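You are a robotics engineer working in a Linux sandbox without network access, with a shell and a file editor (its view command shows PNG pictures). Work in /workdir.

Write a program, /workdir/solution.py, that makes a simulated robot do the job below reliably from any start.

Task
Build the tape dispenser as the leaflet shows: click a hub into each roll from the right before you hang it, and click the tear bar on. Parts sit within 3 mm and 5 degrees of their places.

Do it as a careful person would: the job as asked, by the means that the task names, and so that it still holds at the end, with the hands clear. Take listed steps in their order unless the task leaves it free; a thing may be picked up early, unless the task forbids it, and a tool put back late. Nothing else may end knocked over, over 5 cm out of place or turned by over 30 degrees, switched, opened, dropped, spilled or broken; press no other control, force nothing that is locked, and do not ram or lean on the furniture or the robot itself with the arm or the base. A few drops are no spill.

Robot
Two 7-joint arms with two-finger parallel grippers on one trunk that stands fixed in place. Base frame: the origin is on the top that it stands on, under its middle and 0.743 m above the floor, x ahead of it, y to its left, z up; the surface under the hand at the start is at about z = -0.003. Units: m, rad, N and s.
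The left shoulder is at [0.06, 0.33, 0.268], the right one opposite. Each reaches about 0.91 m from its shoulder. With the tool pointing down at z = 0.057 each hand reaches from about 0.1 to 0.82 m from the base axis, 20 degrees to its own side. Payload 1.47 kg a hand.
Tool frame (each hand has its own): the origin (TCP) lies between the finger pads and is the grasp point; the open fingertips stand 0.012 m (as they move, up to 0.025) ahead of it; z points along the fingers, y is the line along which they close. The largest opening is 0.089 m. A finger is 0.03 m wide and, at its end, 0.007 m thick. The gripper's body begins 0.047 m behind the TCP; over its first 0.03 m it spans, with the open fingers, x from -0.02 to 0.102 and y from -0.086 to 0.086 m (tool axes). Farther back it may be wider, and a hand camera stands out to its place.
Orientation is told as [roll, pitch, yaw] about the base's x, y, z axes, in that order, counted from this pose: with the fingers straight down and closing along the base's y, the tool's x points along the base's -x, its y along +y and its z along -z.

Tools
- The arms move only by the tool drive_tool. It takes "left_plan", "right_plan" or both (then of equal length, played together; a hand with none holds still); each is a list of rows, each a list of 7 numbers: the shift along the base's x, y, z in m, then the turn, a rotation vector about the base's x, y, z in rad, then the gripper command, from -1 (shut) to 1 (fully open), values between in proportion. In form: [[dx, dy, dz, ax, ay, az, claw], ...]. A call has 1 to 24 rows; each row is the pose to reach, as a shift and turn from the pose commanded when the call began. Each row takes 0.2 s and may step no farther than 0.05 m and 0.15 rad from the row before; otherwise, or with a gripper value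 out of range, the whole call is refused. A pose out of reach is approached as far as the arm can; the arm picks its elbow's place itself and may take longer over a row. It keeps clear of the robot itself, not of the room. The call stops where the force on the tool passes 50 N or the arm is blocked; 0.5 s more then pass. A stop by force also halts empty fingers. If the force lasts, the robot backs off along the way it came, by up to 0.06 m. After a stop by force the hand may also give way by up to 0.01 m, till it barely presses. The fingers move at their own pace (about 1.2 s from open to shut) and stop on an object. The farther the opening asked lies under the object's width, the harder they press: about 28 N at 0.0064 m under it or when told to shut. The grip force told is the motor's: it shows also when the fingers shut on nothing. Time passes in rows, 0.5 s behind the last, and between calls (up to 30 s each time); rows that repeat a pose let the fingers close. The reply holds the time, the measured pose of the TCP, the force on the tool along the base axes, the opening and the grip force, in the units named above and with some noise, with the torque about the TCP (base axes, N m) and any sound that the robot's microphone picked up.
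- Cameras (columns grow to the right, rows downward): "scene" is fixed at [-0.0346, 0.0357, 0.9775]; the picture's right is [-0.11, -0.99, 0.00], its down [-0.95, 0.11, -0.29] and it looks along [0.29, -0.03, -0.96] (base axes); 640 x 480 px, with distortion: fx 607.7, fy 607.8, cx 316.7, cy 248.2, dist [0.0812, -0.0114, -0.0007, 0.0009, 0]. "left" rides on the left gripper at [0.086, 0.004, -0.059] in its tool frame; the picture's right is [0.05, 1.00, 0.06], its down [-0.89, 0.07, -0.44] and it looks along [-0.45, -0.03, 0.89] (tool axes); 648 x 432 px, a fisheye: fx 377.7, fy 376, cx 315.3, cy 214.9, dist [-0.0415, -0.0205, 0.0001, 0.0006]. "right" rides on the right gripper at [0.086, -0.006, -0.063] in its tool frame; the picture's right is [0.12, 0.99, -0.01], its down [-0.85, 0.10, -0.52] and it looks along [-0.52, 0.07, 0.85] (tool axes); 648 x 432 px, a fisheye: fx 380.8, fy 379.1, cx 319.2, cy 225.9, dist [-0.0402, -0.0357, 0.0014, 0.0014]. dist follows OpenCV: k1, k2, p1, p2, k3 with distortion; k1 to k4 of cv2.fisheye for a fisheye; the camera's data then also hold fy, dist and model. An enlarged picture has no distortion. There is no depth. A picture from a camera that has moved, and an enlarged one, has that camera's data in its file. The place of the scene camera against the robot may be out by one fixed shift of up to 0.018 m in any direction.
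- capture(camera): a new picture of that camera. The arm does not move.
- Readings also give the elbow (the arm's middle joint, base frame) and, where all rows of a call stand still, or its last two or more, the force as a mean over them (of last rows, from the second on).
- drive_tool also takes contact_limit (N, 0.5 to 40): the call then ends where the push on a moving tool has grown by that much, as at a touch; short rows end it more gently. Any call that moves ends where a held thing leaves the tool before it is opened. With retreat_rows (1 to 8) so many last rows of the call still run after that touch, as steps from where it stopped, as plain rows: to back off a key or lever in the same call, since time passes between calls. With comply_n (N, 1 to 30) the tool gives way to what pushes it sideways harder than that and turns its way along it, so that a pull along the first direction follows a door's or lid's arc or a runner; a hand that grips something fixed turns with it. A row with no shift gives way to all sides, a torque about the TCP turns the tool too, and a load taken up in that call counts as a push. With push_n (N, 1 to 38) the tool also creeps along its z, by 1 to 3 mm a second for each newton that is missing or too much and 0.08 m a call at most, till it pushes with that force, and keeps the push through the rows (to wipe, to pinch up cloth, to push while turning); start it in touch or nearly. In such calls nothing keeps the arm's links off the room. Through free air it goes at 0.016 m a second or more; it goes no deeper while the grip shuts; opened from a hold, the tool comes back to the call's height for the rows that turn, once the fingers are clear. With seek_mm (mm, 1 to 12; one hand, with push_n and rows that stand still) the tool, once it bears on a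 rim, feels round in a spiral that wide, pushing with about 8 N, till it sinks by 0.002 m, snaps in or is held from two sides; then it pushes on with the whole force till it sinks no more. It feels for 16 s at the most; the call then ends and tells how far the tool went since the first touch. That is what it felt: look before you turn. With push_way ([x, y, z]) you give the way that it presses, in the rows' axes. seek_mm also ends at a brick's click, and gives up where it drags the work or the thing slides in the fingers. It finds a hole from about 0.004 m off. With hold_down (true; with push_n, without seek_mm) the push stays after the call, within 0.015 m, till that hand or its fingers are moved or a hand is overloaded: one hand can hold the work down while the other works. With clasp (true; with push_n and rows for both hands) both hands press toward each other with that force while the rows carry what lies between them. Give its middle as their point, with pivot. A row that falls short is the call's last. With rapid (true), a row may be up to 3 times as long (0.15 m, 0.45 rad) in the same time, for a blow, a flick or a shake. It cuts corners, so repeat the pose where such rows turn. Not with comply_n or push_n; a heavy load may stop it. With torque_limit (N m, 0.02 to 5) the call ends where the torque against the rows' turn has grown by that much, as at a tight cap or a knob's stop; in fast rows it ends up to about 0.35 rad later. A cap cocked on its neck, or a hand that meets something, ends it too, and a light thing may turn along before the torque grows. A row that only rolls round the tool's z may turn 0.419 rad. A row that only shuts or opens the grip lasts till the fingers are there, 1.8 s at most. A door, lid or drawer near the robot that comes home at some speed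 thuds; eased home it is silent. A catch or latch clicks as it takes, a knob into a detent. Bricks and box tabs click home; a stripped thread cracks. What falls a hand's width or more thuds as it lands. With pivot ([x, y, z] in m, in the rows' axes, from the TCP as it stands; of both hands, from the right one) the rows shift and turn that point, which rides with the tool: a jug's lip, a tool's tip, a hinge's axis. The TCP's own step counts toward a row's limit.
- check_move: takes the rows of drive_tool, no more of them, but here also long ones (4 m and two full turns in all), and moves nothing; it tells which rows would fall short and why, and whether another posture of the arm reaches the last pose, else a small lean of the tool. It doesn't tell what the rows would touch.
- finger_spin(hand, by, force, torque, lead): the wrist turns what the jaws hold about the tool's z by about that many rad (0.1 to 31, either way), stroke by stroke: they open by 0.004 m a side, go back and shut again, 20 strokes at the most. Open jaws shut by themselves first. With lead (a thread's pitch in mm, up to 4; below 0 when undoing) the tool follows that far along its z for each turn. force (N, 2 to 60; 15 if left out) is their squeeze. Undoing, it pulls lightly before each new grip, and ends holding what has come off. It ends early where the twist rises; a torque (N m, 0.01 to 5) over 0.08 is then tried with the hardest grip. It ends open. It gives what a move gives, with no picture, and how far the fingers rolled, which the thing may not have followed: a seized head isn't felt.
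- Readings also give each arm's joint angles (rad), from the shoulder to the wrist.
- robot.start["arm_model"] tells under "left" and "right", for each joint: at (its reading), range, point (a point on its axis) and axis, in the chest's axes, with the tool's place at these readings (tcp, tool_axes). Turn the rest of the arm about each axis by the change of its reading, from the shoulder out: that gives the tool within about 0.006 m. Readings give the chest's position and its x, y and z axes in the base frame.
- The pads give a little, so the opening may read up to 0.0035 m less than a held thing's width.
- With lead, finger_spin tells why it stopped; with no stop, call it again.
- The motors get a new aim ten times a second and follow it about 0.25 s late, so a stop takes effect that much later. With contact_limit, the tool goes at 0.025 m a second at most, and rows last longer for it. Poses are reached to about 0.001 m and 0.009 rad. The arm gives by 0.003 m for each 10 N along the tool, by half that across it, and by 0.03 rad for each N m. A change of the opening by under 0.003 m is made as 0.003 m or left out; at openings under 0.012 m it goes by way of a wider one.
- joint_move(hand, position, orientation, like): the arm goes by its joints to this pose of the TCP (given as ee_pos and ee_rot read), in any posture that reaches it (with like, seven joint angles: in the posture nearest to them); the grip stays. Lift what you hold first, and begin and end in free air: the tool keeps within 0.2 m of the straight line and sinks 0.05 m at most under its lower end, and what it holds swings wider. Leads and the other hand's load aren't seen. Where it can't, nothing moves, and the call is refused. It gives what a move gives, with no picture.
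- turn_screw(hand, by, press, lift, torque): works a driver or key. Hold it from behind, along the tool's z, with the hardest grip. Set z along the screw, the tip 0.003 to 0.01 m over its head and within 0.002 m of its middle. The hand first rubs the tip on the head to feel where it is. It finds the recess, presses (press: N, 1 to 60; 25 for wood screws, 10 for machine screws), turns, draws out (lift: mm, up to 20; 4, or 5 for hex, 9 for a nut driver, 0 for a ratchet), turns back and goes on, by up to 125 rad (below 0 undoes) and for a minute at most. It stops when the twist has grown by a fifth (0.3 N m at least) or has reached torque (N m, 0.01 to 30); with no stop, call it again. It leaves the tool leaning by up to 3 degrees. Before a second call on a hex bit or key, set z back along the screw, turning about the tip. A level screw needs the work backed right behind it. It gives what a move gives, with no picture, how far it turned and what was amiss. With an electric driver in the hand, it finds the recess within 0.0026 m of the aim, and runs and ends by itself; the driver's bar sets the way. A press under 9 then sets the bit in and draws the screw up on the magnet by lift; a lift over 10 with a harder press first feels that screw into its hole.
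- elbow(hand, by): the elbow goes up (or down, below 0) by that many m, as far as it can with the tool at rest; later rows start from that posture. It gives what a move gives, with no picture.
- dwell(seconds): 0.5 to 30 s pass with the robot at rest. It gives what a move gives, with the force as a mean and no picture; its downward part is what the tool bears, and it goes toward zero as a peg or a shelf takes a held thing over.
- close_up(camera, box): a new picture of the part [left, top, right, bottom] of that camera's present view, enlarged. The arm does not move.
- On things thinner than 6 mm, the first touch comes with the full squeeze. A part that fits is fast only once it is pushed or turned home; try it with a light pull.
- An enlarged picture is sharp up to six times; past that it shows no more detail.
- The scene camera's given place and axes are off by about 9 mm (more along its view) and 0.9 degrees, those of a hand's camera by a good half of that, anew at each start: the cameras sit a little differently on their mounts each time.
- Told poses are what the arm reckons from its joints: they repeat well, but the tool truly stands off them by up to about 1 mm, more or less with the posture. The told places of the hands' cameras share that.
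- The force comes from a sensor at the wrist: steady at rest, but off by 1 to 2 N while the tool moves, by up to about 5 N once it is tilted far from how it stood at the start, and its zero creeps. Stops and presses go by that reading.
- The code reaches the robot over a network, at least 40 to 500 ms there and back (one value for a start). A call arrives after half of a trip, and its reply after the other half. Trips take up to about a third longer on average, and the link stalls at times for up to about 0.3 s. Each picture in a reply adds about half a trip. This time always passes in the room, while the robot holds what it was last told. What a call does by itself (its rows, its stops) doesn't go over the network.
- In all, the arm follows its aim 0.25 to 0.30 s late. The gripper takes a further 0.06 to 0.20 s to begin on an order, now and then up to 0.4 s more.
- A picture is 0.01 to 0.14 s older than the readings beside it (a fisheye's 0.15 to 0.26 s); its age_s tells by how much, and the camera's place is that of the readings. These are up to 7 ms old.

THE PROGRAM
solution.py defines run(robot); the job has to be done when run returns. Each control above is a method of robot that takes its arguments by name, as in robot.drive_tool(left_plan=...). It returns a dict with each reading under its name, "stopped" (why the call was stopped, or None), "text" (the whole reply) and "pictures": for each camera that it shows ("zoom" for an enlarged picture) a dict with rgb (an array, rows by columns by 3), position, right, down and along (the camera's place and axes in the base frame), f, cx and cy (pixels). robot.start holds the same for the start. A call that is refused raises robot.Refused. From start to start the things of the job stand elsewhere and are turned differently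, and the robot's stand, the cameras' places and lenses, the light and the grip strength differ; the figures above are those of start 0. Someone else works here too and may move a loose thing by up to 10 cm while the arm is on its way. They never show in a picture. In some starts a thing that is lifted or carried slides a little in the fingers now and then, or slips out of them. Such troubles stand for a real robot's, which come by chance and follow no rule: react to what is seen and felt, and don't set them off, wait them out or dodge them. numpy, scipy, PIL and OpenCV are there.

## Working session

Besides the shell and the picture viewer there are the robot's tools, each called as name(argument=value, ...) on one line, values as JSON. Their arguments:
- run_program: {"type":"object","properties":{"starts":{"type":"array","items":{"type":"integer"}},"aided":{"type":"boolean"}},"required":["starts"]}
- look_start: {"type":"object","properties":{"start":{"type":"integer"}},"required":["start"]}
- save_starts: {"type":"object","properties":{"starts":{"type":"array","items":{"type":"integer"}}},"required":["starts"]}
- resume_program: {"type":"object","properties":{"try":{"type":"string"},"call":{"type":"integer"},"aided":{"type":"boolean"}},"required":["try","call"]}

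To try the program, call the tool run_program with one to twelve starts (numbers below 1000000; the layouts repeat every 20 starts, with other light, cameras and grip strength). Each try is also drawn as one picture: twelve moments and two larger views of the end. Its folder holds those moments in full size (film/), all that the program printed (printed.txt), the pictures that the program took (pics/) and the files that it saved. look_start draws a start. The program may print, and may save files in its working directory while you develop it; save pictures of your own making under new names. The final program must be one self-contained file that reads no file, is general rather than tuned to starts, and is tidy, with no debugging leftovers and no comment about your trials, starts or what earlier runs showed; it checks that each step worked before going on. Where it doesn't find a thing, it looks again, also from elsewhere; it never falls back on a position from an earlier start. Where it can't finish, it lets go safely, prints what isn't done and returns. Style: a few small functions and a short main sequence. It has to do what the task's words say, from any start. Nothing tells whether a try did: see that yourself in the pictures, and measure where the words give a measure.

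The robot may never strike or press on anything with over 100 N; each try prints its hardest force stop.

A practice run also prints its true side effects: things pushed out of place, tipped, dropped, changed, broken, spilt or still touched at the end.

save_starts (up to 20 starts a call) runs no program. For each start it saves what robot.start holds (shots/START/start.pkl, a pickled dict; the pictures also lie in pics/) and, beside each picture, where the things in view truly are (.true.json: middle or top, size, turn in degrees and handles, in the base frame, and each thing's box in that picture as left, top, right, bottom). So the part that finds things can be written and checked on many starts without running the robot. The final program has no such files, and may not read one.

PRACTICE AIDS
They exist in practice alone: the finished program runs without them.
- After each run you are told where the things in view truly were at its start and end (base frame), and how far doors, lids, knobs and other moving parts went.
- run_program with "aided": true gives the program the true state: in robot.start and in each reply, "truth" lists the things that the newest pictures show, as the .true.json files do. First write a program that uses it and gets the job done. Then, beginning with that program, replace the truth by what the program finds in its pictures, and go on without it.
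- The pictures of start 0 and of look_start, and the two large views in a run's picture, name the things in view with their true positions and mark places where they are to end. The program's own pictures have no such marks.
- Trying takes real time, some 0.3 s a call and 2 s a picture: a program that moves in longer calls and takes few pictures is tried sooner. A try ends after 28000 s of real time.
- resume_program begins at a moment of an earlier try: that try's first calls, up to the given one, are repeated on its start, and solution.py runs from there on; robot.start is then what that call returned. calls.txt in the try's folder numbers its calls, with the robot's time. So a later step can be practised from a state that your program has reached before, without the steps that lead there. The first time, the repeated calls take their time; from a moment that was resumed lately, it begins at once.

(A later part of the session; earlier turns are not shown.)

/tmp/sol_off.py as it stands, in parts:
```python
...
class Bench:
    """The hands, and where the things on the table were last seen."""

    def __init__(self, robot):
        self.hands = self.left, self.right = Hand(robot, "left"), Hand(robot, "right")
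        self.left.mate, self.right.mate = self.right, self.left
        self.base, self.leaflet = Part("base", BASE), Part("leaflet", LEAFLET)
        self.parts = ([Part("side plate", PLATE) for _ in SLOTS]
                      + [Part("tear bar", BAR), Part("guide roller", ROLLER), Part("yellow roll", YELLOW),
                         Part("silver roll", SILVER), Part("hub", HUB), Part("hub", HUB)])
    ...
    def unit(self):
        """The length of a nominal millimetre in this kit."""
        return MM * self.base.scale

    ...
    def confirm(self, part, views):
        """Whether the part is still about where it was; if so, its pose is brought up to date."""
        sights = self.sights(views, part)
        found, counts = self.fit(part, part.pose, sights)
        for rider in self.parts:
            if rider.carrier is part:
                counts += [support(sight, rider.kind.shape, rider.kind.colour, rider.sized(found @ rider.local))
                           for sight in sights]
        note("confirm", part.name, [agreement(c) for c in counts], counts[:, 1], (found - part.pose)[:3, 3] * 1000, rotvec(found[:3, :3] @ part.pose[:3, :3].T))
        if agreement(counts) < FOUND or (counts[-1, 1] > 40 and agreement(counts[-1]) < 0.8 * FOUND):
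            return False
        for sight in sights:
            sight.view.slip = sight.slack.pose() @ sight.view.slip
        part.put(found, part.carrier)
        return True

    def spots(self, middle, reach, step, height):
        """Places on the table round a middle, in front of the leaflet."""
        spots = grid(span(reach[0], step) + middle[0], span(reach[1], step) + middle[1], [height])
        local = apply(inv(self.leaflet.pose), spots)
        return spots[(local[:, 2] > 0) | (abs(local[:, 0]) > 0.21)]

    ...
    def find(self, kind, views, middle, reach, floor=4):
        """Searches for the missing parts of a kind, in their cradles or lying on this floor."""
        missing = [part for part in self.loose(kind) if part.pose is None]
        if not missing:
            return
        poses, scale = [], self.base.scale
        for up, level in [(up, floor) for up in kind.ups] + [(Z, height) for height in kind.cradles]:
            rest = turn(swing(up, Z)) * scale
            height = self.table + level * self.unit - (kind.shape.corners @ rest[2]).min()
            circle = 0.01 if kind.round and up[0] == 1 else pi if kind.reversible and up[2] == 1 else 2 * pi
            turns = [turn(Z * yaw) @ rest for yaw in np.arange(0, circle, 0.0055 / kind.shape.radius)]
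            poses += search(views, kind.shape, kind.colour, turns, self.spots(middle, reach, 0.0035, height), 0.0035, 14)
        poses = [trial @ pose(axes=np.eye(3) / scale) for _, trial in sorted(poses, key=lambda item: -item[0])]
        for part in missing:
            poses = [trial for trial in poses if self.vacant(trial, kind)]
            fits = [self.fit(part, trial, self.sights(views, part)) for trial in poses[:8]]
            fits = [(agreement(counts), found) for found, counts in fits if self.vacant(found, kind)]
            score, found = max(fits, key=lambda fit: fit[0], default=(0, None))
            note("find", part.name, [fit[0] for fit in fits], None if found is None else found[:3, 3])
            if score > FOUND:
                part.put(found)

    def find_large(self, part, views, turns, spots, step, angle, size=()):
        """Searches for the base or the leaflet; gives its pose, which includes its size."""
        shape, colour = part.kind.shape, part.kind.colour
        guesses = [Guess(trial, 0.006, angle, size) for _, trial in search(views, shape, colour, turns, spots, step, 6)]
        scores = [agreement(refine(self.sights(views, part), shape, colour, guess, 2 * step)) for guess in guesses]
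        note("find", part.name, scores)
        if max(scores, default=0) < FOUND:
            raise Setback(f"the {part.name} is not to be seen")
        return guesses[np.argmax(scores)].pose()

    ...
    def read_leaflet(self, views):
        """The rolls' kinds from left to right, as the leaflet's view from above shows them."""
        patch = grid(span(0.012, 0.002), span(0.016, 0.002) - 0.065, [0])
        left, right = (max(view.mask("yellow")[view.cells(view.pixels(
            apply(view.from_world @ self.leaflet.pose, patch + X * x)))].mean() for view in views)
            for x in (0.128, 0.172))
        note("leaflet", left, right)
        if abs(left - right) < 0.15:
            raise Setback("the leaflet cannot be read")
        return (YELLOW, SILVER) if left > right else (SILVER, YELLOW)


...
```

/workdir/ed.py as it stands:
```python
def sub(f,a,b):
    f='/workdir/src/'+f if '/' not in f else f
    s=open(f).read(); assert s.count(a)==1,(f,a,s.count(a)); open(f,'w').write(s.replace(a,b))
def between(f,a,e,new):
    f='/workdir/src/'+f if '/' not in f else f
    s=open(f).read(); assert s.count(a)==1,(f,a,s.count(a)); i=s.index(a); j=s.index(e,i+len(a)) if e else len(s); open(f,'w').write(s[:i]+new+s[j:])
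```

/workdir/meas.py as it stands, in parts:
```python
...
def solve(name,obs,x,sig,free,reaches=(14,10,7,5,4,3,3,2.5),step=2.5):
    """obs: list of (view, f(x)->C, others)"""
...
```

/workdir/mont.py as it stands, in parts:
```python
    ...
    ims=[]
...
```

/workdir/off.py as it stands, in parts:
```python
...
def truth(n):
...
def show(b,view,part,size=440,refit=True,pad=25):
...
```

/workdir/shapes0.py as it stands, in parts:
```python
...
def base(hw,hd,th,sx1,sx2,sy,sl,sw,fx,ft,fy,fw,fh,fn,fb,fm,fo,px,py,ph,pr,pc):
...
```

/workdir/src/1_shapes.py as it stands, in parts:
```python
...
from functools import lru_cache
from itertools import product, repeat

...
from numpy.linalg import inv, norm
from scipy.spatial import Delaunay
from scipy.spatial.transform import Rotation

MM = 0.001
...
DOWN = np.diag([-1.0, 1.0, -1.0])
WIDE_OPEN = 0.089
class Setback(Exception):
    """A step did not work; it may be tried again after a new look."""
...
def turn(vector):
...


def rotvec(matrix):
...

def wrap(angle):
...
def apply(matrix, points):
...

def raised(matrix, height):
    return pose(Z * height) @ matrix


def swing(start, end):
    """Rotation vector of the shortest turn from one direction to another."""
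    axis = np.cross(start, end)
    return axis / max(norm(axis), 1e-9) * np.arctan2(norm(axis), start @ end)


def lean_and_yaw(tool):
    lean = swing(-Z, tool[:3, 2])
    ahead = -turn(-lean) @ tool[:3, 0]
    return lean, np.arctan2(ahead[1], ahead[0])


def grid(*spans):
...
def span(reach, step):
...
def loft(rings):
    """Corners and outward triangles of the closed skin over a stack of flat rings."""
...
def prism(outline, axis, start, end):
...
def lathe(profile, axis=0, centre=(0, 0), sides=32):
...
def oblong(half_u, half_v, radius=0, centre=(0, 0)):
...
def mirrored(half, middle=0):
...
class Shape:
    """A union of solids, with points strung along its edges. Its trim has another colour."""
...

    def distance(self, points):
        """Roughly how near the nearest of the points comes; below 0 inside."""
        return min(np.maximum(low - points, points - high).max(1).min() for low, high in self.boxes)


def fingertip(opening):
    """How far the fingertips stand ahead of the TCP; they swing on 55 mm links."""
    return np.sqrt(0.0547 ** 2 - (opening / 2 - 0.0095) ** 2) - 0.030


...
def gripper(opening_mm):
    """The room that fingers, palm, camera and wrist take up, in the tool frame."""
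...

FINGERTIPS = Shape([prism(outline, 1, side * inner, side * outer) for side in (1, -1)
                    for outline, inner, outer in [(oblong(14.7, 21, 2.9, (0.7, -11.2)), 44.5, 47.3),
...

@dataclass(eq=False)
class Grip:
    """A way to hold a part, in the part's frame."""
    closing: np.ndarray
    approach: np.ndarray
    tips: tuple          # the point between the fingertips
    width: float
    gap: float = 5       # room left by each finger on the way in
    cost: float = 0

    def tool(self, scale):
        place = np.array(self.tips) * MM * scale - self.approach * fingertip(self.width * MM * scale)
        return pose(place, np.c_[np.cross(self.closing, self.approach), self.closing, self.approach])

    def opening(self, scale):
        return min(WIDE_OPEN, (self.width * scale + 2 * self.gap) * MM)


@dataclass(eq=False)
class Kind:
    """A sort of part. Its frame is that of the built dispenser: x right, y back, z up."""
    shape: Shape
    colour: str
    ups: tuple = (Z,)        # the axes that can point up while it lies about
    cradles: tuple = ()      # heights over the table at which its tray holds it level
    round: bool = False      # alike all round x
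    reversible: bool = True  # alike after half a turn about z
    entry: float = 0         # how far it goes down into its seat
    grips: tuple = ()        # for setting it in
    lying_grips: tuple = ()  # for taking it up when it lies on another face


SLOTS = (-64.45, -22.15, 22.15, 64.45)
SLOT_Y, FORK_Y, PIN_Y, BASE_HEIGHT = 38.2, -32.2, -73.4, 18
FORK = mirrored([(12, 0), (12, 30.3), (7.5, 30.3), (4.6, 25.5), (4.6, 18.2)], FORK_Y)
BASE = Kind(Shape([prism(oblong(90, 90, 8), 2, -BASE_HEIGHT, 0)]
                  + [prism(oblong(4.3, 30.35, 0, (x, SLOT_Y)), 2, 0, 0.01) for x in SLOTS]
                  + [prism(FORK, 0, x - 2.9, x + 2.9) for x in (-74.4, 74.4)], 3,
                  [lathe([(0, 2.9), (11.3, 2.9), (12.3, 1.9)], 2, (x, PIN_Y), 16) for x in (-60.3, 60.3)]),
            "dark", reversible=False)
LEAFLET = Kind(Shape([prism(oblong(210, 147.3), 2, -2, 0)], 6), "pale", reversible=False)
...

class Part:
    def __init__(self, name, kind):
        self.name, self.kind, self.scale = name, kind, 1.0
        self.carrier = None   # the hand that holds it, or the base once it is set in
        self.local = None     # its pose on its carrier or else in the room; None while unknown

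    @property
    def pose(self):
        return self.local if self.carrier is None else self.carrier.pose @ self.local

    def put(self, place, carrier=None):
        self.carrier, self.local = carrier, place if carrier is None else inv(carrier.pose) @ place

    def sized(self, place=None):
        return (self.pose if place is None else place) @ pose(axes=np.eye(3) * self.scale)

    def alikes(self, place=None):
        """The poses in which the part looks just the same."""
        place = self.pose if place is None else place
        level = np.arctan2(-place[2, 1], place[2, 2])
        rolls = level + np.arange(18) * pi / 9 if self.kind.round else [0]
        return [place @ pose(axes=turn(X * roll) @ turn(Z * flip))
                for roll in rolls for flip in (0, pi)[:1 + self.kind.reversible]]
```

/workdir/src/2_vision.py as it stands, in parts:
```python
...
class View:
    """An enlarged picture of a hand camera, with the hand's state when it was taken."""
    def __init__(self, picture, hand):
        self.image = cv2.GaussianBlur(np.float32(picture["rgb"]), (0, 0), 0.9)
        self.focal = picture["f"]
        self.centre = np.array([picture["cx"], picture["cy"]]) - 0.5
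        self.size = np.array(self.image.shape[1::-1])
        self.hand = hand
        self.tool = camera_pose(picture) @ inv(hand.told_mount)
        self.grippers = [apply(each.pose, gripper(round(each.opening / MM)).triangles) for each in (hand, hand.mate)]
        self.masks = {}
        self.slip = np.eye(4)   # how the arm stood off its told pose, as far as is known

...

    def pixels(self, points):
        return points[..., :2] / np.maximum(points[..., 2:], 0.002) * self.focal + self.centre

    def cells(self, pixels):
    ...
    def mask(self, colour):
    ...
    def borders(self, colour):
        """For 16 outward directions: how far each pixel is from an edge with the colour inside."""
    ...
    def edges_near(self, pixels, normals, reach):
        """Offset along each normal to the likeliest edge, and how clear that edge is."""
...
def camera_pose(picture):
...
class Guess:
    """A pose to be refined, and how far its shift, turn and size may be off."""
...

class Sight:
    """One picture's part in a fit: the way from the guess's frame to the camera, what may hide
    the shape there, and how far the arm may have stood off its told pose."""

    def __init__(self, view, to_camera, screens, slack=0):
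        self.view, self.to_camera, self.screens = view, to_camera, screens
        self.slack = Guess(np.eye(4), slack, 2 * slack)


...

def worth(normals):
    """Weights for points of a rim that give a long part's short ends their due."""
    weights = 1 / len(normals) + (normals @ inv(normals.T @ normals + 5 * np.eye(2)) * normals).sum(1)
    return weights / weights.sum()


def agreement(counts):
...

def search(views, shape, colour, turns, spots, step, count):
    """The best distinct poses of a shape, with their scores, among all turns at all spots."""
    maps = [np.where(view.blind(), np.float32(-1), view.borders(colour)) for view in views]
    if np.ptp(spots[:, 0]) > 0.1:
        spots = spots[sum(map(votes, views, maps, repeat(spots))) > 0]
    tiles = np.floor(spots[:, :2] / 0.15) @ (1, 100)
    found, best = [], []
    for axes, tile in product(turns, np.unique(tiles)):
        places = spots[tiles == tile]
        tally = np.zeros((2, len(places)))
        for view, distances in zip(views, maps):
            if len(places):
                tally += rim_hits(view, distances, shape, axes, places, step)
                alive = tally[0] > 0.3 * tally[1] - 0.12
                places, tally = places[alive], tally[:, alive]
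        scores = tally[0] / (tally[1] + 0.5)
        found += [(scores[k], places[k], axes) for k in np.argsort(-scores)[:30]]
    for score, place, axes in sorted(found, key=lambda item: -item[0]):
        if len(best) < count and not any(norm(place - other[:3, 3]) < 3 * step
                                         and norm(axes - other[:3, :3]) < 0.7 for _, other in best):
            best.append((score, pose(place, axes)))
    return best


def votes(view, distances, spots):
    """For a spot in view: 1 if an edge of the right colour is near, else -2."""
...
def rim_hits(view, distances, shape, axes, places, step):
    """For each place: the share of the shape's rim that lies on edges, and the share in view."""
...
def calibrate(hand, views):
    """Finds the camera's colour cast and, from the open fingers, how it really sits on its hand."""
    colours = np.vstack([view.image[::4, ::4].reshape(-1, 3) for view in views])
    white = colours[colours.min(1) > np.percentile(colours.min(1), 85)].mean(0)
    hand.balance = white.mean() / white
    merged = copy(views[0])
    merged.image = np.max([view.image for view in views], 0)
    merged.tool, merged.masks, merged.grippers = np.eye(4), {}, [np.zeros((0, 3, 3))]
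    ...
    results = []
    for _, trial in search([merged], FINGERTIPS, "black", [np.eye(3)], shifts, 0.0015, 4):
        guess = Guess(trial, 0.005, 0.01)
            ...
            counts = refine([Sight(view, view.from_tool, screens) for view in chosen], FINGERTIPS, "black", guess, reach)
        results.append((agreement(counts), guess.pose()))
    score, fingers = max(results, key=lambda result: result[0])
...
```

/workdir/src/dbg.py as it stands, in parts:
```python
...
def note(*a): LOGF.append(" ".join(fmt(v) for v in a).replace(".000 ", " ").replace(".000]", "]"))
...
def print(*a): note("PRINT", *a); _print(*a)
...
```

```bash
cd /workdir && cp -r src src_v1 && cat > e1.py <<'E'
from ed import *
f='1_shapes.py'
sub(f,"from scipy.spatial import Delaunay\n","from scipy.spatial import Delaunay\nfrom scipy.spatial.distance import cdist\n")
sub(f,"from itertools import product, repeat","from itertools import product")
sub(f,'''def raised(matrix, height):
    return pose(Z * height) @ matrix
''','''def raised(matrix, height):
    return pose(Z * height) @ matrix


def rigid(matrix):
    """A pose without the size that it may include."""
    return matrix @ pose(axes=np.eye(3) / norm(matrix[:3, 0]))


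def direction(vector):
    return vector / max(norm(vector), 1e-9)


def excess(value, limit):
    return max(0, value - limit)
''')
sub(f,"    return axis / max(norm(axis), 1e-9) * np.arctan2(norm(axis), start @ end)","    return direction(axis) * np.arctan2(norm(axis), start @ end)")
between(f,"    def distance(self, points):","def fingertip",'''    def distance(self, points):
        """Roughly how near the nearest of the points comes, up to 0.02 m; below 0 inside."""
        points = points[norm(points, axis=1) < self.radius + 0.02]
        return min(np.maximum(low - points, points - high).max(1).min(initial=0.02)
                   for low, high in self.boxes)


''')
between(f,"FINGERTIPS = Shape(","@dataclass(eq=False)\nclass Grip","")
between(f,"@dataclass(eq=False)\nclass Kind","SLOTS = ",'''def tilted(*grips):
    """The grips, each also with the hand leaning to either side and reaching no deeper."""
    return tuple(replace(grip, approach=turn(grip.closing * tilt) @ grip.approach,
                         tips=grip.tips - grip.approach * 13 * abs(np.sin(tilt)),
                         cost=grip.cost + abs(tilt))
                 for grip in grips for tilt in (0, 0.25, -0.25, 0.5, -0.5))


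@dataclass(eq=False)
class Kind:
    """A sort of part. Its frame is that of the built dispenser: x right, y back, z up."""
    name: str
    shape: Shape
    colour: str
    ups: tuple = (Z,)         # the axes that can point up while it lies about
    cradles: tuple = ()       # heights over the table at which its tray holds it level
    round: bool = False       # alike all round x
    reversible: bool = False  # alike after half a turn about z
    entry: float = 0          # how far it slides into its seat
    grips: tuple = ()         # for setting it in
    passing_grips: tuple = ()  # for taking it up any old how and passing it to the other hand


FINGERTIPS = Kind("fingertips", Shape(
    [prism(outline, 1, side * inner, side * outer) for side in (1, -1)
     for outline, inner, outer in [(oblong(14.7, 21, 2.9, (0.7, -11.2)), 44.5, 47.3),
                                   (oblong(14.7, 26, 4.1, (0.7, -13.7)), 47.3, 52.4)]], 1), "black")
FINGER_ROOTS = Shape([prism(outline, 1, side * inner, side * 60) for side in (1, -1)
                      for outline, inner in [(oblong(16, 25, 0, (0, -26)), 51.5),
                                             (oblong(19, 12, 0, (0, -38)), 43)]], 10)

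''')
between(f,"BASE = Kind(","class Part:",'''BASE = Kind("base", Shape(
    [prism(oblong(90, 90, 8), 2, -BASE_HEIGHT, 0)]
    + [prism(oblong(4.3, 30.35, 0, (x, SLOT_Y)), 2, 0, 0.01) for x in SLOTS]
    + [prism(FORK, 0, x - 2.9, x + 2.9) for x in (-74.4, 74.4)], 3,
    [lathe([(0, 2.9), (11.3, 2.9), (12.3, 1.9)], 2, (x, PIN_Y), 16) for x in (-60.3, 60.3)]), "dark")
LEAFLET = Kind("leaflet", Shape([prism(oblong(210, 147.3), 2, -2, 0)], 6), "pale")

PLATE_OUTLINE = mirrored([(28, -37.5), (30, -34.5), (30, -27.5), (40.1, -27.5), (40.1, 18.5),
                          (20.1, 37.5), (9, 37.5), (5.6, 31.9), (5.6, 18.5)])
PLATE = Kind(
    "side plate", Shape([loft([[(side * (3.96 if z > -37 else 2.5), y, z) for y, z in PLATE_OUTLINE]
                               for side in (-1, 1)])]),
    "red", (Z, X), reversible=True, entry=10,
    grips=tilted(Grip(X, -Z, (0, 0, 10), 8), Grip(X, -Z, (0, 0, 10), 8, 2.5, 0.3),
                 Grip(X, -Z, (0, 0, 26), 8, 2.3, 1.5)),
    passing_grips=tuple(Grip(Y, side * X, (side * 2.8, 0, -8), 80) for side in (1, -1)))
ROLLER = Kind(
    "guide roller", Shape([lathe([(-80.8, 4), (-69.3, 4), (-69.3, 8.07), (69.3, 8.07), (69.3, 4),
                                  (80.8, 4)], sides=24)], 2),
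    "grey", cradles=(14,), round=True, reversible=True, entry=12,
    grips=tilted(Grip(Y, -Z, (0, 0, -6.5), 16)),
    passing_grips=tuple(Grip(Y, -Z, (x, 0, -6.5), 16) for x in (42, -42)))
BAR = Kind(
    "tear bar", Shape([prism(oblong(75.2, 8.8, 3.5), 2, -14.5, 9.2)], 2,
                      [prism(oblong(68.2, 1.2), 2, 9.2, 14.3)]),
    "blue", (Z, Y), reversible=True, entry=12, grips=tilted(Grip(Y, -Z, (0, 0, -11), 18)),
    passing_grips=tilted(*[Grip(Z, side * Y, (x, side * 7, 0), 29) for side in (1, -1) for x in (44, -44)]))

HUB_PROFILE = np.array([(-28.3, 5.05), (-14.1, 5.05), (-14.1, 13), (-10, 15.75), (10, 15.75),
                        (10, 21.4), (15.2, 21.4), (15.2, 5.05), (28.3, 5.05)])
HUB_HOME = 2.5   # from a roll's middle to its hub's
HUB = Kind(
    "hub", Shape([lathe(HUB_PROFILE)], 1),
    "grey", (turn(Y * 0.275) @ Z, turn(Y * -0.89) @ Z), (11,), round=True, entry=28,
    grips=(Grip(-Y, -Z, (22, 0, -10), 43), Grip(Y, -Z, (22, 0, -10), 43, cost=0.5)))
TAPE, CORE = (lathe([(-12.5, inner), (-12.5, outer), (12.5, outer), (12.5, inner), (-12.5, inner)], sides=40)
              for inner, outer in ((18.4, 40), (16.4, 18.1)))
YELLOW, SILVER = (Kind(
    name, Shape([TAPE], 1.5, [CORE]), colour, (Z, X), round=True, entry=55,
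    grips=tilted(Grip(-Y, -Z, (0, 0, -12), 80), Grip(Y, -Z, (0, 0, -12), 80, cost=0.7)),
    passing_grips=tuple(Grip(Y, side * X, (side * 8, 0, 0), 80) for side in (1, -1)))
    for name, colour in (("yellow roll", "yellow"), ("silver roll", "grey")))
WITH_HUB = {kind: replace(kind, shape=Shape([TAPE], 1.5, [CORE, lathe(HUB_PROFILE + (HUB_HOME, 0))]),
                          ups=(Z, turn(Y * 1.21) @ Z, turn(Y * -1.09) @ Z)) for kind in (YELLOW, SILVER)}


''')
between(f,"class Part:","    @property",'''class Part:
    def __init__(self, kind):
        self.kind, self.name, self.scale = kind, kind.name, 1.0
        self.carrier = None   # the hand that holds it, or the base once it is set in
        self.local = None     # its pose on its carrier or else in the room; None while unknown
        self.grip = None
        self.last_place = None

''')
sub(f,"    def sized(self, place=None):",'''    def lose(self):
        self.last_place = self.pose[:3, 3]
        self.put(None)

    def sized(self, place=None):''')

f='2_vision.py'
between(f,"        self.slip = np.eye(4)","    def pixels",'''
    @property
    def from_world(self):
        return inv(self.tool @ self.hand.mount)

''')
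sub(f,"        self.grippers = [apply(each.pose, gripper(round(each.opening / MM)).triangles) for each in (hand, hand.mate)]",
"        self.grippers = [apply(each.pose, gripper(round(each.opening / MM)).triangles)\n                         for each in (hand, hand.mate)]")
between(f,"class Sight:","def worth",'''@dataclass
class Sight:
    """A thing in one picture, with the guesses that lead from its frame to the camera's."""
    view: View
    kind: Kind
    camera: Guess
    place: Guess
    offset: np.ndarray    # where it sits on what is placed
    screens: np.ndarray   # triangles that may hide it

    def to_camera(self, extra=None):
        camera, place = (0, 0) if extra is None else (extra[:6], extra[6:])
        return self.camera.pose(camera) @ self.place.pose(place) @ self.offset

    def equations(self, reach):
        """Linear equations for the changes of the guesses that lay the thing on the edges seen."""
        view, now, count = self.view, self.to_camera(), 6 + len(self.place.change)
        chosen, pixels, normals, _ = outline(view, self.kind.shape, now, self.screens)
        points = self.kind.shape.points[chosen]
        if not len(points):
            return np.zeros((0, count)), np.zeros(0), np.zeros(0), 1
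        reach = np.clip(reach * view.focal / norm(now[:3, 3]), 2.5, 30)
        slopes = [((view.pixels(apply(self.to_camera(extra), points)) - pixels) * normals).sum(1) * 1e6
                  for extra in np.eye(count) * 1e-6]
        return np.array(slopes).T, *view.edges_near(pixels, normals, reach), reach / 4

    def support(self):
        """How many points of the thing's rim the picture bears out, and how many should show."""
        view, shape, to_camera = self.view, self.kind.shape, self.to_camera()
        chosen, pixels, normals, rim = outline(view, shape, to_camera, self.screens)
        chosen, pixels, normals = chosen[rim], pixels[rim], normals[rim]
        if not rim.any():
            return 0, 0
        tolerance = max(1.0, 0.8 * MM * view.focal / norm(to_camera[:3, 3]))
        offsets, clarity = view.edges_near(pixels, normals, 2 + 1.5 * tolerance)
        coloured = view.mask(self.kind.colour)[view.cells(pixels - 2.5 * normals)] | shape.trim[chosen]
        hits = (abs(offsets) < tolerance) * (clarity > 0.15) * (0.3 + 0.7 * coloured)
        return worth(normals) @ hits * len(hits), len(hits)


def refine(sights, reach=4 * MM):
    """Changes the guesses so that the things lie on the pictures' edges; gives each sight's support."""
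    guesses = list(dict.fromkeys(guess for sight in sights for guess in (sight.camera, sight.place)))
    stiffness = np.concatenate([guess.spread for guess in guesses]) ** -2
    ends = np.cumsum([len(guess.spread) for guess in guesses])
    slots = dict(zip(guesses, np.split(np.arange(ends[-1]), ends)))
    for share in (1, 0.7, 0.45, 0.3, 0.2, 0.15):
        equations = [sight.equations(reach * share) for sight in sights]
        step = np.zeros(len(stiffness))
        for _ in range(6):
            matrix = np.diag(stiffness)
            pull = -stiffness * np.concatenate([guess.change for guess in guesses])
            for sight, (slopes, offsets, clarity, tolerance) in zip(sights, equations):
                own = np.r_[slots[sight.camera], slots[sight.place]]
                weighted = slopes.T * clarity / (1 + ((offsets - slopes @ step[own]) / tolerance) ** 2) ** 2
                matrix[np.ix_(own, own)] += weighted @ slopes
                pull[own] += weighted @ offsets
            step = np.linalg.solve(matrix, pull)
        for guess in guesses:
            guess.change += step[slots[guess]]
    return np.array([sight.support() for sight in sights])


''')
sub(f,"        spots = spots[sum(map(votes, views, maps, repeat(spots))) > 0]","        spots = spots[sum(votes(view, distances, spots) for view, distances in zip(views, maps)) > 0]")
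sub(f,"def search(views, shape, colour, turns, spots, step, count):","def search(views, kind, turns, spots, step, count):")
sub(f,"view.borders(colour)) for view","view.borders(kind.colour)) for view")
sub(f,"rim_hits(view, distances, shape, axes, places, step)\n                alive","rim_hits(view, distances, kind.shape, axes, places, step)\n                alive")
sub(f,'"""The best distinct poses of a shape,','"""The best distinct poses of a thing,')
between(f,"    for _, trial in search([merged]","        results.append",'''    for _, trial in search([merged], FINGERTIPS, [np.eye(3)], shifts, 0.0015, 4):
        camera, guess = Guess(inv(hand.mount), 0, 0), Guess(trial, 0.005, 0.01)
        screens = apply(camera.first @ trial, FINGER_ROOTS.triangles)
        for chosen, reach in (([merged], 4 * MM), (views, 1.5 * MM)):
            counts = refine([Sight(view, FINGERTIPS, camera, guess, pose(), screens) for view in chosen], reach)
''')
E
python3 e1.py
cat > src/3_hand.py <<'E'
# ---------------------------------------------------------------- moving

class Hand:
    def __init__(self, robot, name):
        self.robot, self.name = robot, name
        self.side = 1 if name == "left" else -1
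        self.reply = robot.start
        self.aim, self.claw = self.pose, 1.0   # what it was last told
        self.mate = None                       # the other hand
        self.snapped = False
        model = robot.start["arm_model"][name]
        shoulder, elbow, wrist = np.array(model["point"])[[1, 3, 4]]
        self.shoulder = shoulder + robot.start["chest position"]
        self.bones = norm(elbow - shoulder), norm(wrist - elbow)
        self.crank = (wrist - model["tcp"]) @ self.pose[:3, :3]
        self.lens = robot.start["pictures"][name]
        self.told_mount = self.mount = inv(self.pose) @ camera_pose(self.lens)
        self.balance = 1.0

    def read(self, reading):
        return np.array(self.reply[f"{self.name}_{reading}"])

    @property
    def pose(self):
        return pose(self.read("ee_pos"), Rotation.from_euler("xyz", self.read("ee_rot")).as_matrix() @ DOWN)

    @property
    def opening(self):
        return float(self.read("width"))

    def arm(self, tool):
        """Elbow, wrist and the last joint's angle at this pose, with the elbow at its highest."""
        (upper, fore), elbow = self.bones, self.shoulder + 0.3 * Z
        for _ in range(3):
            back = direction((elbow - tool[:3, 3]) @ tool[:3, :2])
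            wrist = apply(tool, np.append(back * norm(self.crank[:2]), self.crank[2]))
            stretch, line = norm(wrist - self.shoulder), direction(wrist - self.shoulder)
            along = np.clip((stretch ** 2 + upper ** 2 - fore ** 2) / (2 * stretch), -upper, upper)
            elbow = self.shoulder + along * line + np.sqrt(upper ** 2 - along ** 2) * direction(Z - line[2] * line)
        return elbow, wrist, self.side * np.arctan2(-back[1], -back[0])

    def spine(self, tool):
        """Points along the forearm and the hand."""
        elbow, wrist, _ = self.arm(tool)
        return np.vstack([np.linspace(elbow, wrist, 4), apply(tool, np.linspace(0, self.crank * Z, 4))])

    def strain(self, tool):
        """A cost for poses that lean far or bring the arm near its stops."""
        _, wrist, roll = self.arm(tool)
        stretch = norm(wrist - self.shoulder)
        if abs(roll) > 3 or not 0.145 < stretch < 0.64:
            return np.inf
        return 1 + tool[2, 2] + 5 * excess(abs(roll), 2.6) + 20 * excess(abs(stretch - 0.41), 0.19)

    def route(self, goals, step, angle):
        """Poses along straight legs through the goals, turning the way that the wrist allows."""
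        def unwound(tool, about):
            lean, yaw = lean_and_yaw(tool)
            return np.r_[tool[:3, 3], lean, about + wrap(yaw - about)]

        start, poses = unwound(self.aim, self.side * (pi + self.read("joint angles")[6])), []
        for goal in goals:
            leg = unwound(goal, start[6]) - start
            if norm(leg[:2]) > 0.08 or abs(leg[6]) > 0.3:
                leg = unwound(goal, self.side * (pi + self.arm(goal)[2])) - start
            count = int(max(norm(leg[:3]) / step, (norm(leg[3:6]) + abs(leg[6])) / angle)) + 1
            for now in np.linspace(start, start + leg, count + 1)[1:]:
                poses.append(pose(now[:3], turn(now[3:6]) @ turn(Z * now[6]) @ DOWN))
            start = start + leg
        return poses

    def plan(self, poses):
        return {f"{self.name}_plan": [np.r_[(goal - self.aim)[:3, 3], rotvec(goal[:3, :3] @ self.aim[:3, :3].T),
                                            self.claw].tolist() for goal in poses]}

    def reaches(self, goals):
        try:
            text = self.robot.check_move(**self.plan(self.route(goals, 0.5, 1.0)))["text"]
            note("reach", self.name, goals[-1][:3, 3], text) if "fall short" in text else None
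            return "fall short" not in text
        except self.robot.Refused:
            return False

    def drive(self, poses, **options):
        """One call; False if it ended early."""
        self.reply = self.mate.reply = self.robot.drive_tool(**self.plan(poses), **options)
        self.snapped |= any(sound in str(self.reply.get("heard")) for sound in ("snap", "click"))
        arrived = not self.reply["stopped"] and "out of reach" not in self.reply["text"]
        self.aim = poses[-1] if arrived else self.pose
        return arrived

    def move(self, *goals, step=0.04, **options):
        """Drives through the goals; False if something stopped the hand."""
        poses = self.route(goals, step, 0.135) + [goals[-1]]
        return all(self.drive(poses[first:first + 24], **options) for first in range(0, len(poses), 24))

    def go(self, *goals, **options):
        """A move through free air, which has to arrive."""
        if not self.move(*goals, **options):
            raise Setback(f"the {self.name} hand did not arrive: {self.reply['stopped'] or 'out of reach'}")
        if norm((self.pose - self.aim)[:3, 3]) > 0.003 and norm(self.read("ft_force")) < 4:
            self.aim = self.pose

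    def sweep(self, goals):
        """A long move, with halts to lift the elbow, which would otherwise wander out sideways."""
        poses = self.route(goals, 0.04, 0.135) + [goals[-1]]
        for first in range(0, len(poses), 14):
            if not self.drive(poses[first:first + 14]):
                raise Setback(f"the {self.name} hand did not arrive: {self.reply['stopped'] or 'out of reach'}")
            self.lift_elbow()

    def lift_elbow(self):
        for _ in range(3):
            if norm(self.read("elbow") - self.arm(self.pose)[0]) > 0.07:
                self.reply = self.robot.elbow(hand=self.name, by=0.3)

    def settle(self, goal):
        """Comes to the goal exactly. The arm ignores very small moves, so each try takes a run-up."""
        for _ in range(4):
            self.go(goal @ pose(-0.003 * Z, turn(0.03 * Z)), goal)
            self.aim = self.pose
            miss = inv(goal) @ self.pose
            if norm(miss[:3, 3]) < 0.6 * MM and norm(rotvec(miss[:3, :3])) < 0.007:
                break

    def jaws(self, opening):
        self.claw = float(np.clip(2 * opening / WIDE_OPEN - 1, -1, 1))
        self.drive([self.aim] * 3)

    def photo(self, target=None, radius=None):
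        """An enlarged picture of all that the camera sees, or of a ball round the target."""
        height, width = self.lens["rgb"].shape[:2]
        middle, half = np.array([width, height]) / 2, 0.41 * width
        if target is not None:
            way = apply(inv(self.pose @ self.mount), target)
            angles = direction(way[:2]) * np.arctan2(norm(way[:2]), way[2])
            middle = np.clip(self.lens["f"] * angles + (self.lens["cx"], self.lens["cy"]), 20, 2 * middle - 20)
            half = min(half, self.lens["f"] * np.arctan(radius / norm(way)))
        box = np.clip(np.r_[middle - half, middle + half], 0, [width, height] * 2).astype(int).tolist()
        return View(self.robot.close_up(camera=self.name, box=box)["pictures"]["zoom"], self)


E
cat > src/4_bench.py <<'E'
# ---------------------------------------------------------------- knowing where things are

FOUND = 0.58   # share of a part's rim that the pictures must bear out


class Bench:
    """The hands, and where the things on the table were last seen."""

    def __init__(self, robot):
        self.hands = self.left, self.right = Hand(robot, "left"), Hand(robot, "right")
        self.left.mate, self.right.mate = self.right, self.left
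        self.base, self.leaflet = Part(BASE), Part(LEAFLET)
        self.parts = [Part(kind) for kind in [PLATE] * len(SLOTS) + [BAR, ROLLER, YELLOW, SILVER, HUB, HUB]]
        self.room = None   # a frame under the leaflet, behind the base: x to the wall, y to the left

    @property
    def unit(self):
        """The length of a nominal millimetre in this kit."""
        return MM * self.base.scale

    @property
    def table(self):
        return self.room[2, 3]

    def known(self, *but):
        return [part for part in [self.base, self.leaflet, *self.parts]
                if part.local is not None and part not in but]

    def carried_by(self, carrier):
        return [part for part in self.parts if part.carrier is carrier]

    def spare(self, kind):
        return [part for part in self.parts if part.kind is kind and part.carrier is not self.base]

    def guess(self, part, place=None):
        if part is self.base:
            return Guess(part.sized(place), (0.004, 0.004, 0.0005), (0.001, 0.001, 0.1))
        return Guess(part.sized(place), 0.004, 0.1)

    def fit(self, guesses, views, slack=0, reach=4 * MM):
        """Refines guesses for parts, with all that they carry; gives each picture's support.
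        The last picture's camera keeps its place but for the slack, so the fit holds for that arm."""
        sights = []
        for view in views:
            doubt = slack if view is views[-1] else MM
            camera = Guess(view.from_world, doubt, 2 * doubt)
            for part, guess in guesses.items():
                for member in [part] + [rider for rider in self.carried_by(part) if rider not in guesses]:
                    others = [apply(thing.sized(), thing.kind.shape.triangles) for thing in self.known(member)]
                    offset = pose() if member is part else inv(part.sized()) @ member.sized()
                    sights.append(Sight(view, member.kind, camera, guess, offset,
                                        apply(camera.first, np.vstack(view.grippers + others))))
        return refine(sights, reach).reshape(len(views), -1, 2).sum(1)

    def best_fit(self, part, guesses, views, **options):
        """The score and pose of the guess that does best."""
        fits = [(agreement(self.fit({part: guess}, views, **options)), guess.pose()) for guess in guesses]
        note("fits", part.name, [fit[0] for fit in fits])
        return max(fits, key=lambda fit: fit[0], default=(0, None))

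    def confirm(self, part, views):
        """Whether the part is still about where it was; if so, its pose is brought up to date."""
        guess = self.guess(part)
        counts = self.fit({part: guess}, views, reach=5 * MM)
        note("confirm", part.name, [agreement(c) for c in counts], counts[:, 1], guess.change * 1000)
        if agreement(counts[-1] if counts[-1, 1] > 60 else counts) < 0.9 * FOUND:
            return False
        part.put(rigid(guess.pose()), part.carrier)
        return True

    def compare(self, parts, views):
        """Fits parts all at once, which tells how they stand to each other though the cameras are off."""
        guesses = {part: self.guess(part) for part in parts}
        counts = self.fit(guesses, views, 0.5 * MM, 3 * MM)
        note("compare", [agreement(c) for c in counts], counts[:, 1], *[g.change * 1000 for g in guesses.values()])
        for part, guess in guesses.items():
            part.put(rigid(guess.pose()), part.carrier)

    def spots(self, middle, reach, step, height):
        """Places on the table round a middle, in front of the leaflet."""
        spots = grid(span(reach[0], step) + middle[0], span(reach[1], step) + middle[1], [height])
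        local = apply(inv(self.leaflet.pose), spots)
        return spots[(local[:, 2] > 0) | (abs(local[:, 0]) > 0.21)]

    def vacant(self, place, kind):
        return all(norm(place[:3, 3] - part.pose[:3, 3]) > (0.012 if kind is PLATE else 0.025)
                   for part in self.known(self.base))

    def find(self, kind, views, middle, reach, floor=4):
        """Searches for the missing parts of a kind, in their cradles or lying on this floor."""
        missing, found = [part for part in self.spare(kind) if part.pose is None], []
        if not missing:
            return
        for up, level in [(up, floor) for up in kind.ups] + [(Z, height) for height in kind.cradles]:
            rest = turn(swing(up, Z)) * self.base.scale
            height = self.table + level * self.unit - (kind.shape.corners @ rest[2]).min()
            circle = 0.01 if kind.round and up[0] == 1 else pi if kind.reversible and up[2] == 1 else 2 * pi
            turns = [turn(Z * yaw) @ rest for yaw in np.arange(0, circle, 0.0055 / kind.shape.radius)]
            found += search(views, kind, turns, self.spots(middle, reach, 0.0035, height), 0.0035, 14)
        trials = [rigid(trial) for _, trial in sorted(found, key=lambda item: -item[0])]
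        for part in missing:
            guesses = [self.guess(part, trial) for trial in trials if self.vacant(trial, kind)]
            score, place = self.best_fit(part, guesses[:8], views)
            if score > FOUND and self.vacant(place, kind):
                part.put(rigid(place))
                note("found", part.name, place[:3, 3], place[2, :3])

    def find_large(self, part, views, turns, spots, step, angle, size=()):
        """Searches for the base or the leaflet; gives its pose, which includes its size."""
        trials = search(views, part.kind, turns, spots, step, 6)
        guesses = [Guess(trial, 0.006, angle, size) for _, trial in trials]
        score, place = self.best_fit(part, guesses, views, reach=2 * step)
        if score < FOUND:
            raise Setback(f"the {part.name} is not to be seen")
        return place

    def find_leaflet(self, views):
        turns = [turn(Z * (yaw - pi / 2)) @ turn(X * pi / 3) for yaw in span(0.8, 0.04)]
        spots = grid(span(0.17, 0.008) + 0.57, span(0.35, 0.008), [0.127])
        self.leaflet.put(self.find_large(self.leaflet, views, turns, spots, 0.008, (0.005, 0.005, 0.03)))

    def find_base(self, views, scales, size=()):
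        turns = [turn(Z * yaw) * scale for yaw in np.arange(0, 2 * pi, 0.07) for scale in scales]
        spots = self.spots((0.3, 0), (0.22, 0.3), 0.006, 0.015)
        return self.find_large(self.base, views, turns, spots, 0.006, (0.001, 0.001, 0.05), size)

    def measure_kit(self, views, first):
        """Takes the kit's size, the table's height and the room's frame from the base."""
        guess = Guess(first, 0.005, (0.001, 0.001, 0.05), 0.02)
        score, place = self.best_fit(self.base, [guess], views, reach=6 * MM)
        if score < FOUND:
            raise Setback("the base cannot be measured")
        for part in [self.base, *self.parts]:
            part.scale = norm(place[:3, 0])
        self.base.put(rigid(place))
        room = pose(self.leaflet.pose[:3, 3], turn(swing(Y, self.leaflet.pose[:3, 0] * (-1, -1, 0))))
        self.room = room @ pose(apply(inv(room) @ place, -BASE_HEIGHT * MM * Z) * (0, 1, 1))

    def read_leaflet(self, views):
        """The rolls' kinds from left to right, as the leaflet's view from above shows them."""
        patch = grid(span(0.012, 0.002), span(0.016, 0.002) - 0.065, [0])
        left, right = (max(view.mask("yellow")[view.cells(view.pixels(
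            apply(view.from_world @ self.leaflet.pose, patch + X * x)))].mean() for view in views)
            for x in (0.128, 0.172))
        note("leaflet", left, right)
        if abs(left - right) < 0.15:
            raise Setback("the leaflet cannot be read")
        return (YELLOW, SILVER) if left > right else (SILVER, YELLOW)


E
python3 -c "
from off import *
for n in range(20):
    T=truth(n); L=[t for t in T if 'leaflet' in t['name']][0]; B=[t for t in T if 'base' in t['name']][0]
    a=np.radians(L['yaw']+90); u=np.array([np.cos(a),np.sin(a)]); v=np.array([-u[1],u[0]])
    f=lambda t:(round((np.array(t['centre'][:2])-L['centre'][:2])@u,2).item(),round((np.array(t['centre'][:2])-B['centre'][:2])@v,2).item())
    print(n,f(B),[f(t) for t in T if 'tray' in t['name']])
" 2>&1 | tail -20
```

```text
0 (-0.28, 0.0) [(-0.26, 0.3), (-0.25, -0.24)]
1 (-0.36, 0.0) [(-0.27, -0.25), (-0.23, 0.27)]
2 (-0.25, 0.0) [(-0.24, 0.23), (-0.25, -0.27)]
3 (-0.35, 0.0) [(-0.24, 0.24), (-0.26, -0.27)]
4 (-0.23, 0.0) [(-0.25, 0.25), (-0.25, -0.25)]
5 (-0.27, 0.0) [(-0.27, -0.21), (-0.24, 0.3)]
6 (-0.23, 0.0) [(-0.27, 0.27), (-0.26, -0.25)]
7 (-0.31, 0.0) [(-0.24, -0.26), (-0.24, 0.24)]
8 (-0.25, 0.0) [(-0.26, -0.26), (-0.25, 0.27)]
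9 (-0.36, 0.0) [(-0.26, 0.25)]
10 (-0.32, 0.0) [(-0.26, 0.24), (-0.26, -0.27)]
11 (-0.35, 0.0) [(-0.26, -0.22), (-0.28, 0.26)]
12 (-0.24, 0.0) [(-0.26, 0.26), (-0.26, -0.25)]
13 (-0.28, 0.0) [(-0.27, 0.27), (-0.24, -0.24)]
14 (-0.23, 0.0) [(-0.25, 0.26), (-0.26, -0.24)]
15 (-0.26, 0.0) [(-0.25, 0.25), (-0.26, -0.26)]
16 (-0.34, 0.0) [(-0.26, 0.29), (-0.28, -0.23)]
17 (-0.39, 0.0) [(-0.26, 0.26), (-0.28, -0.25)]
18 (-0.28, 0.0) [(-0.26, -0.25), (-0.27, 0.26)]
19 (-0.31, 0.0) [(-0.26, 0.3), (-0.24, -0.26)]
```

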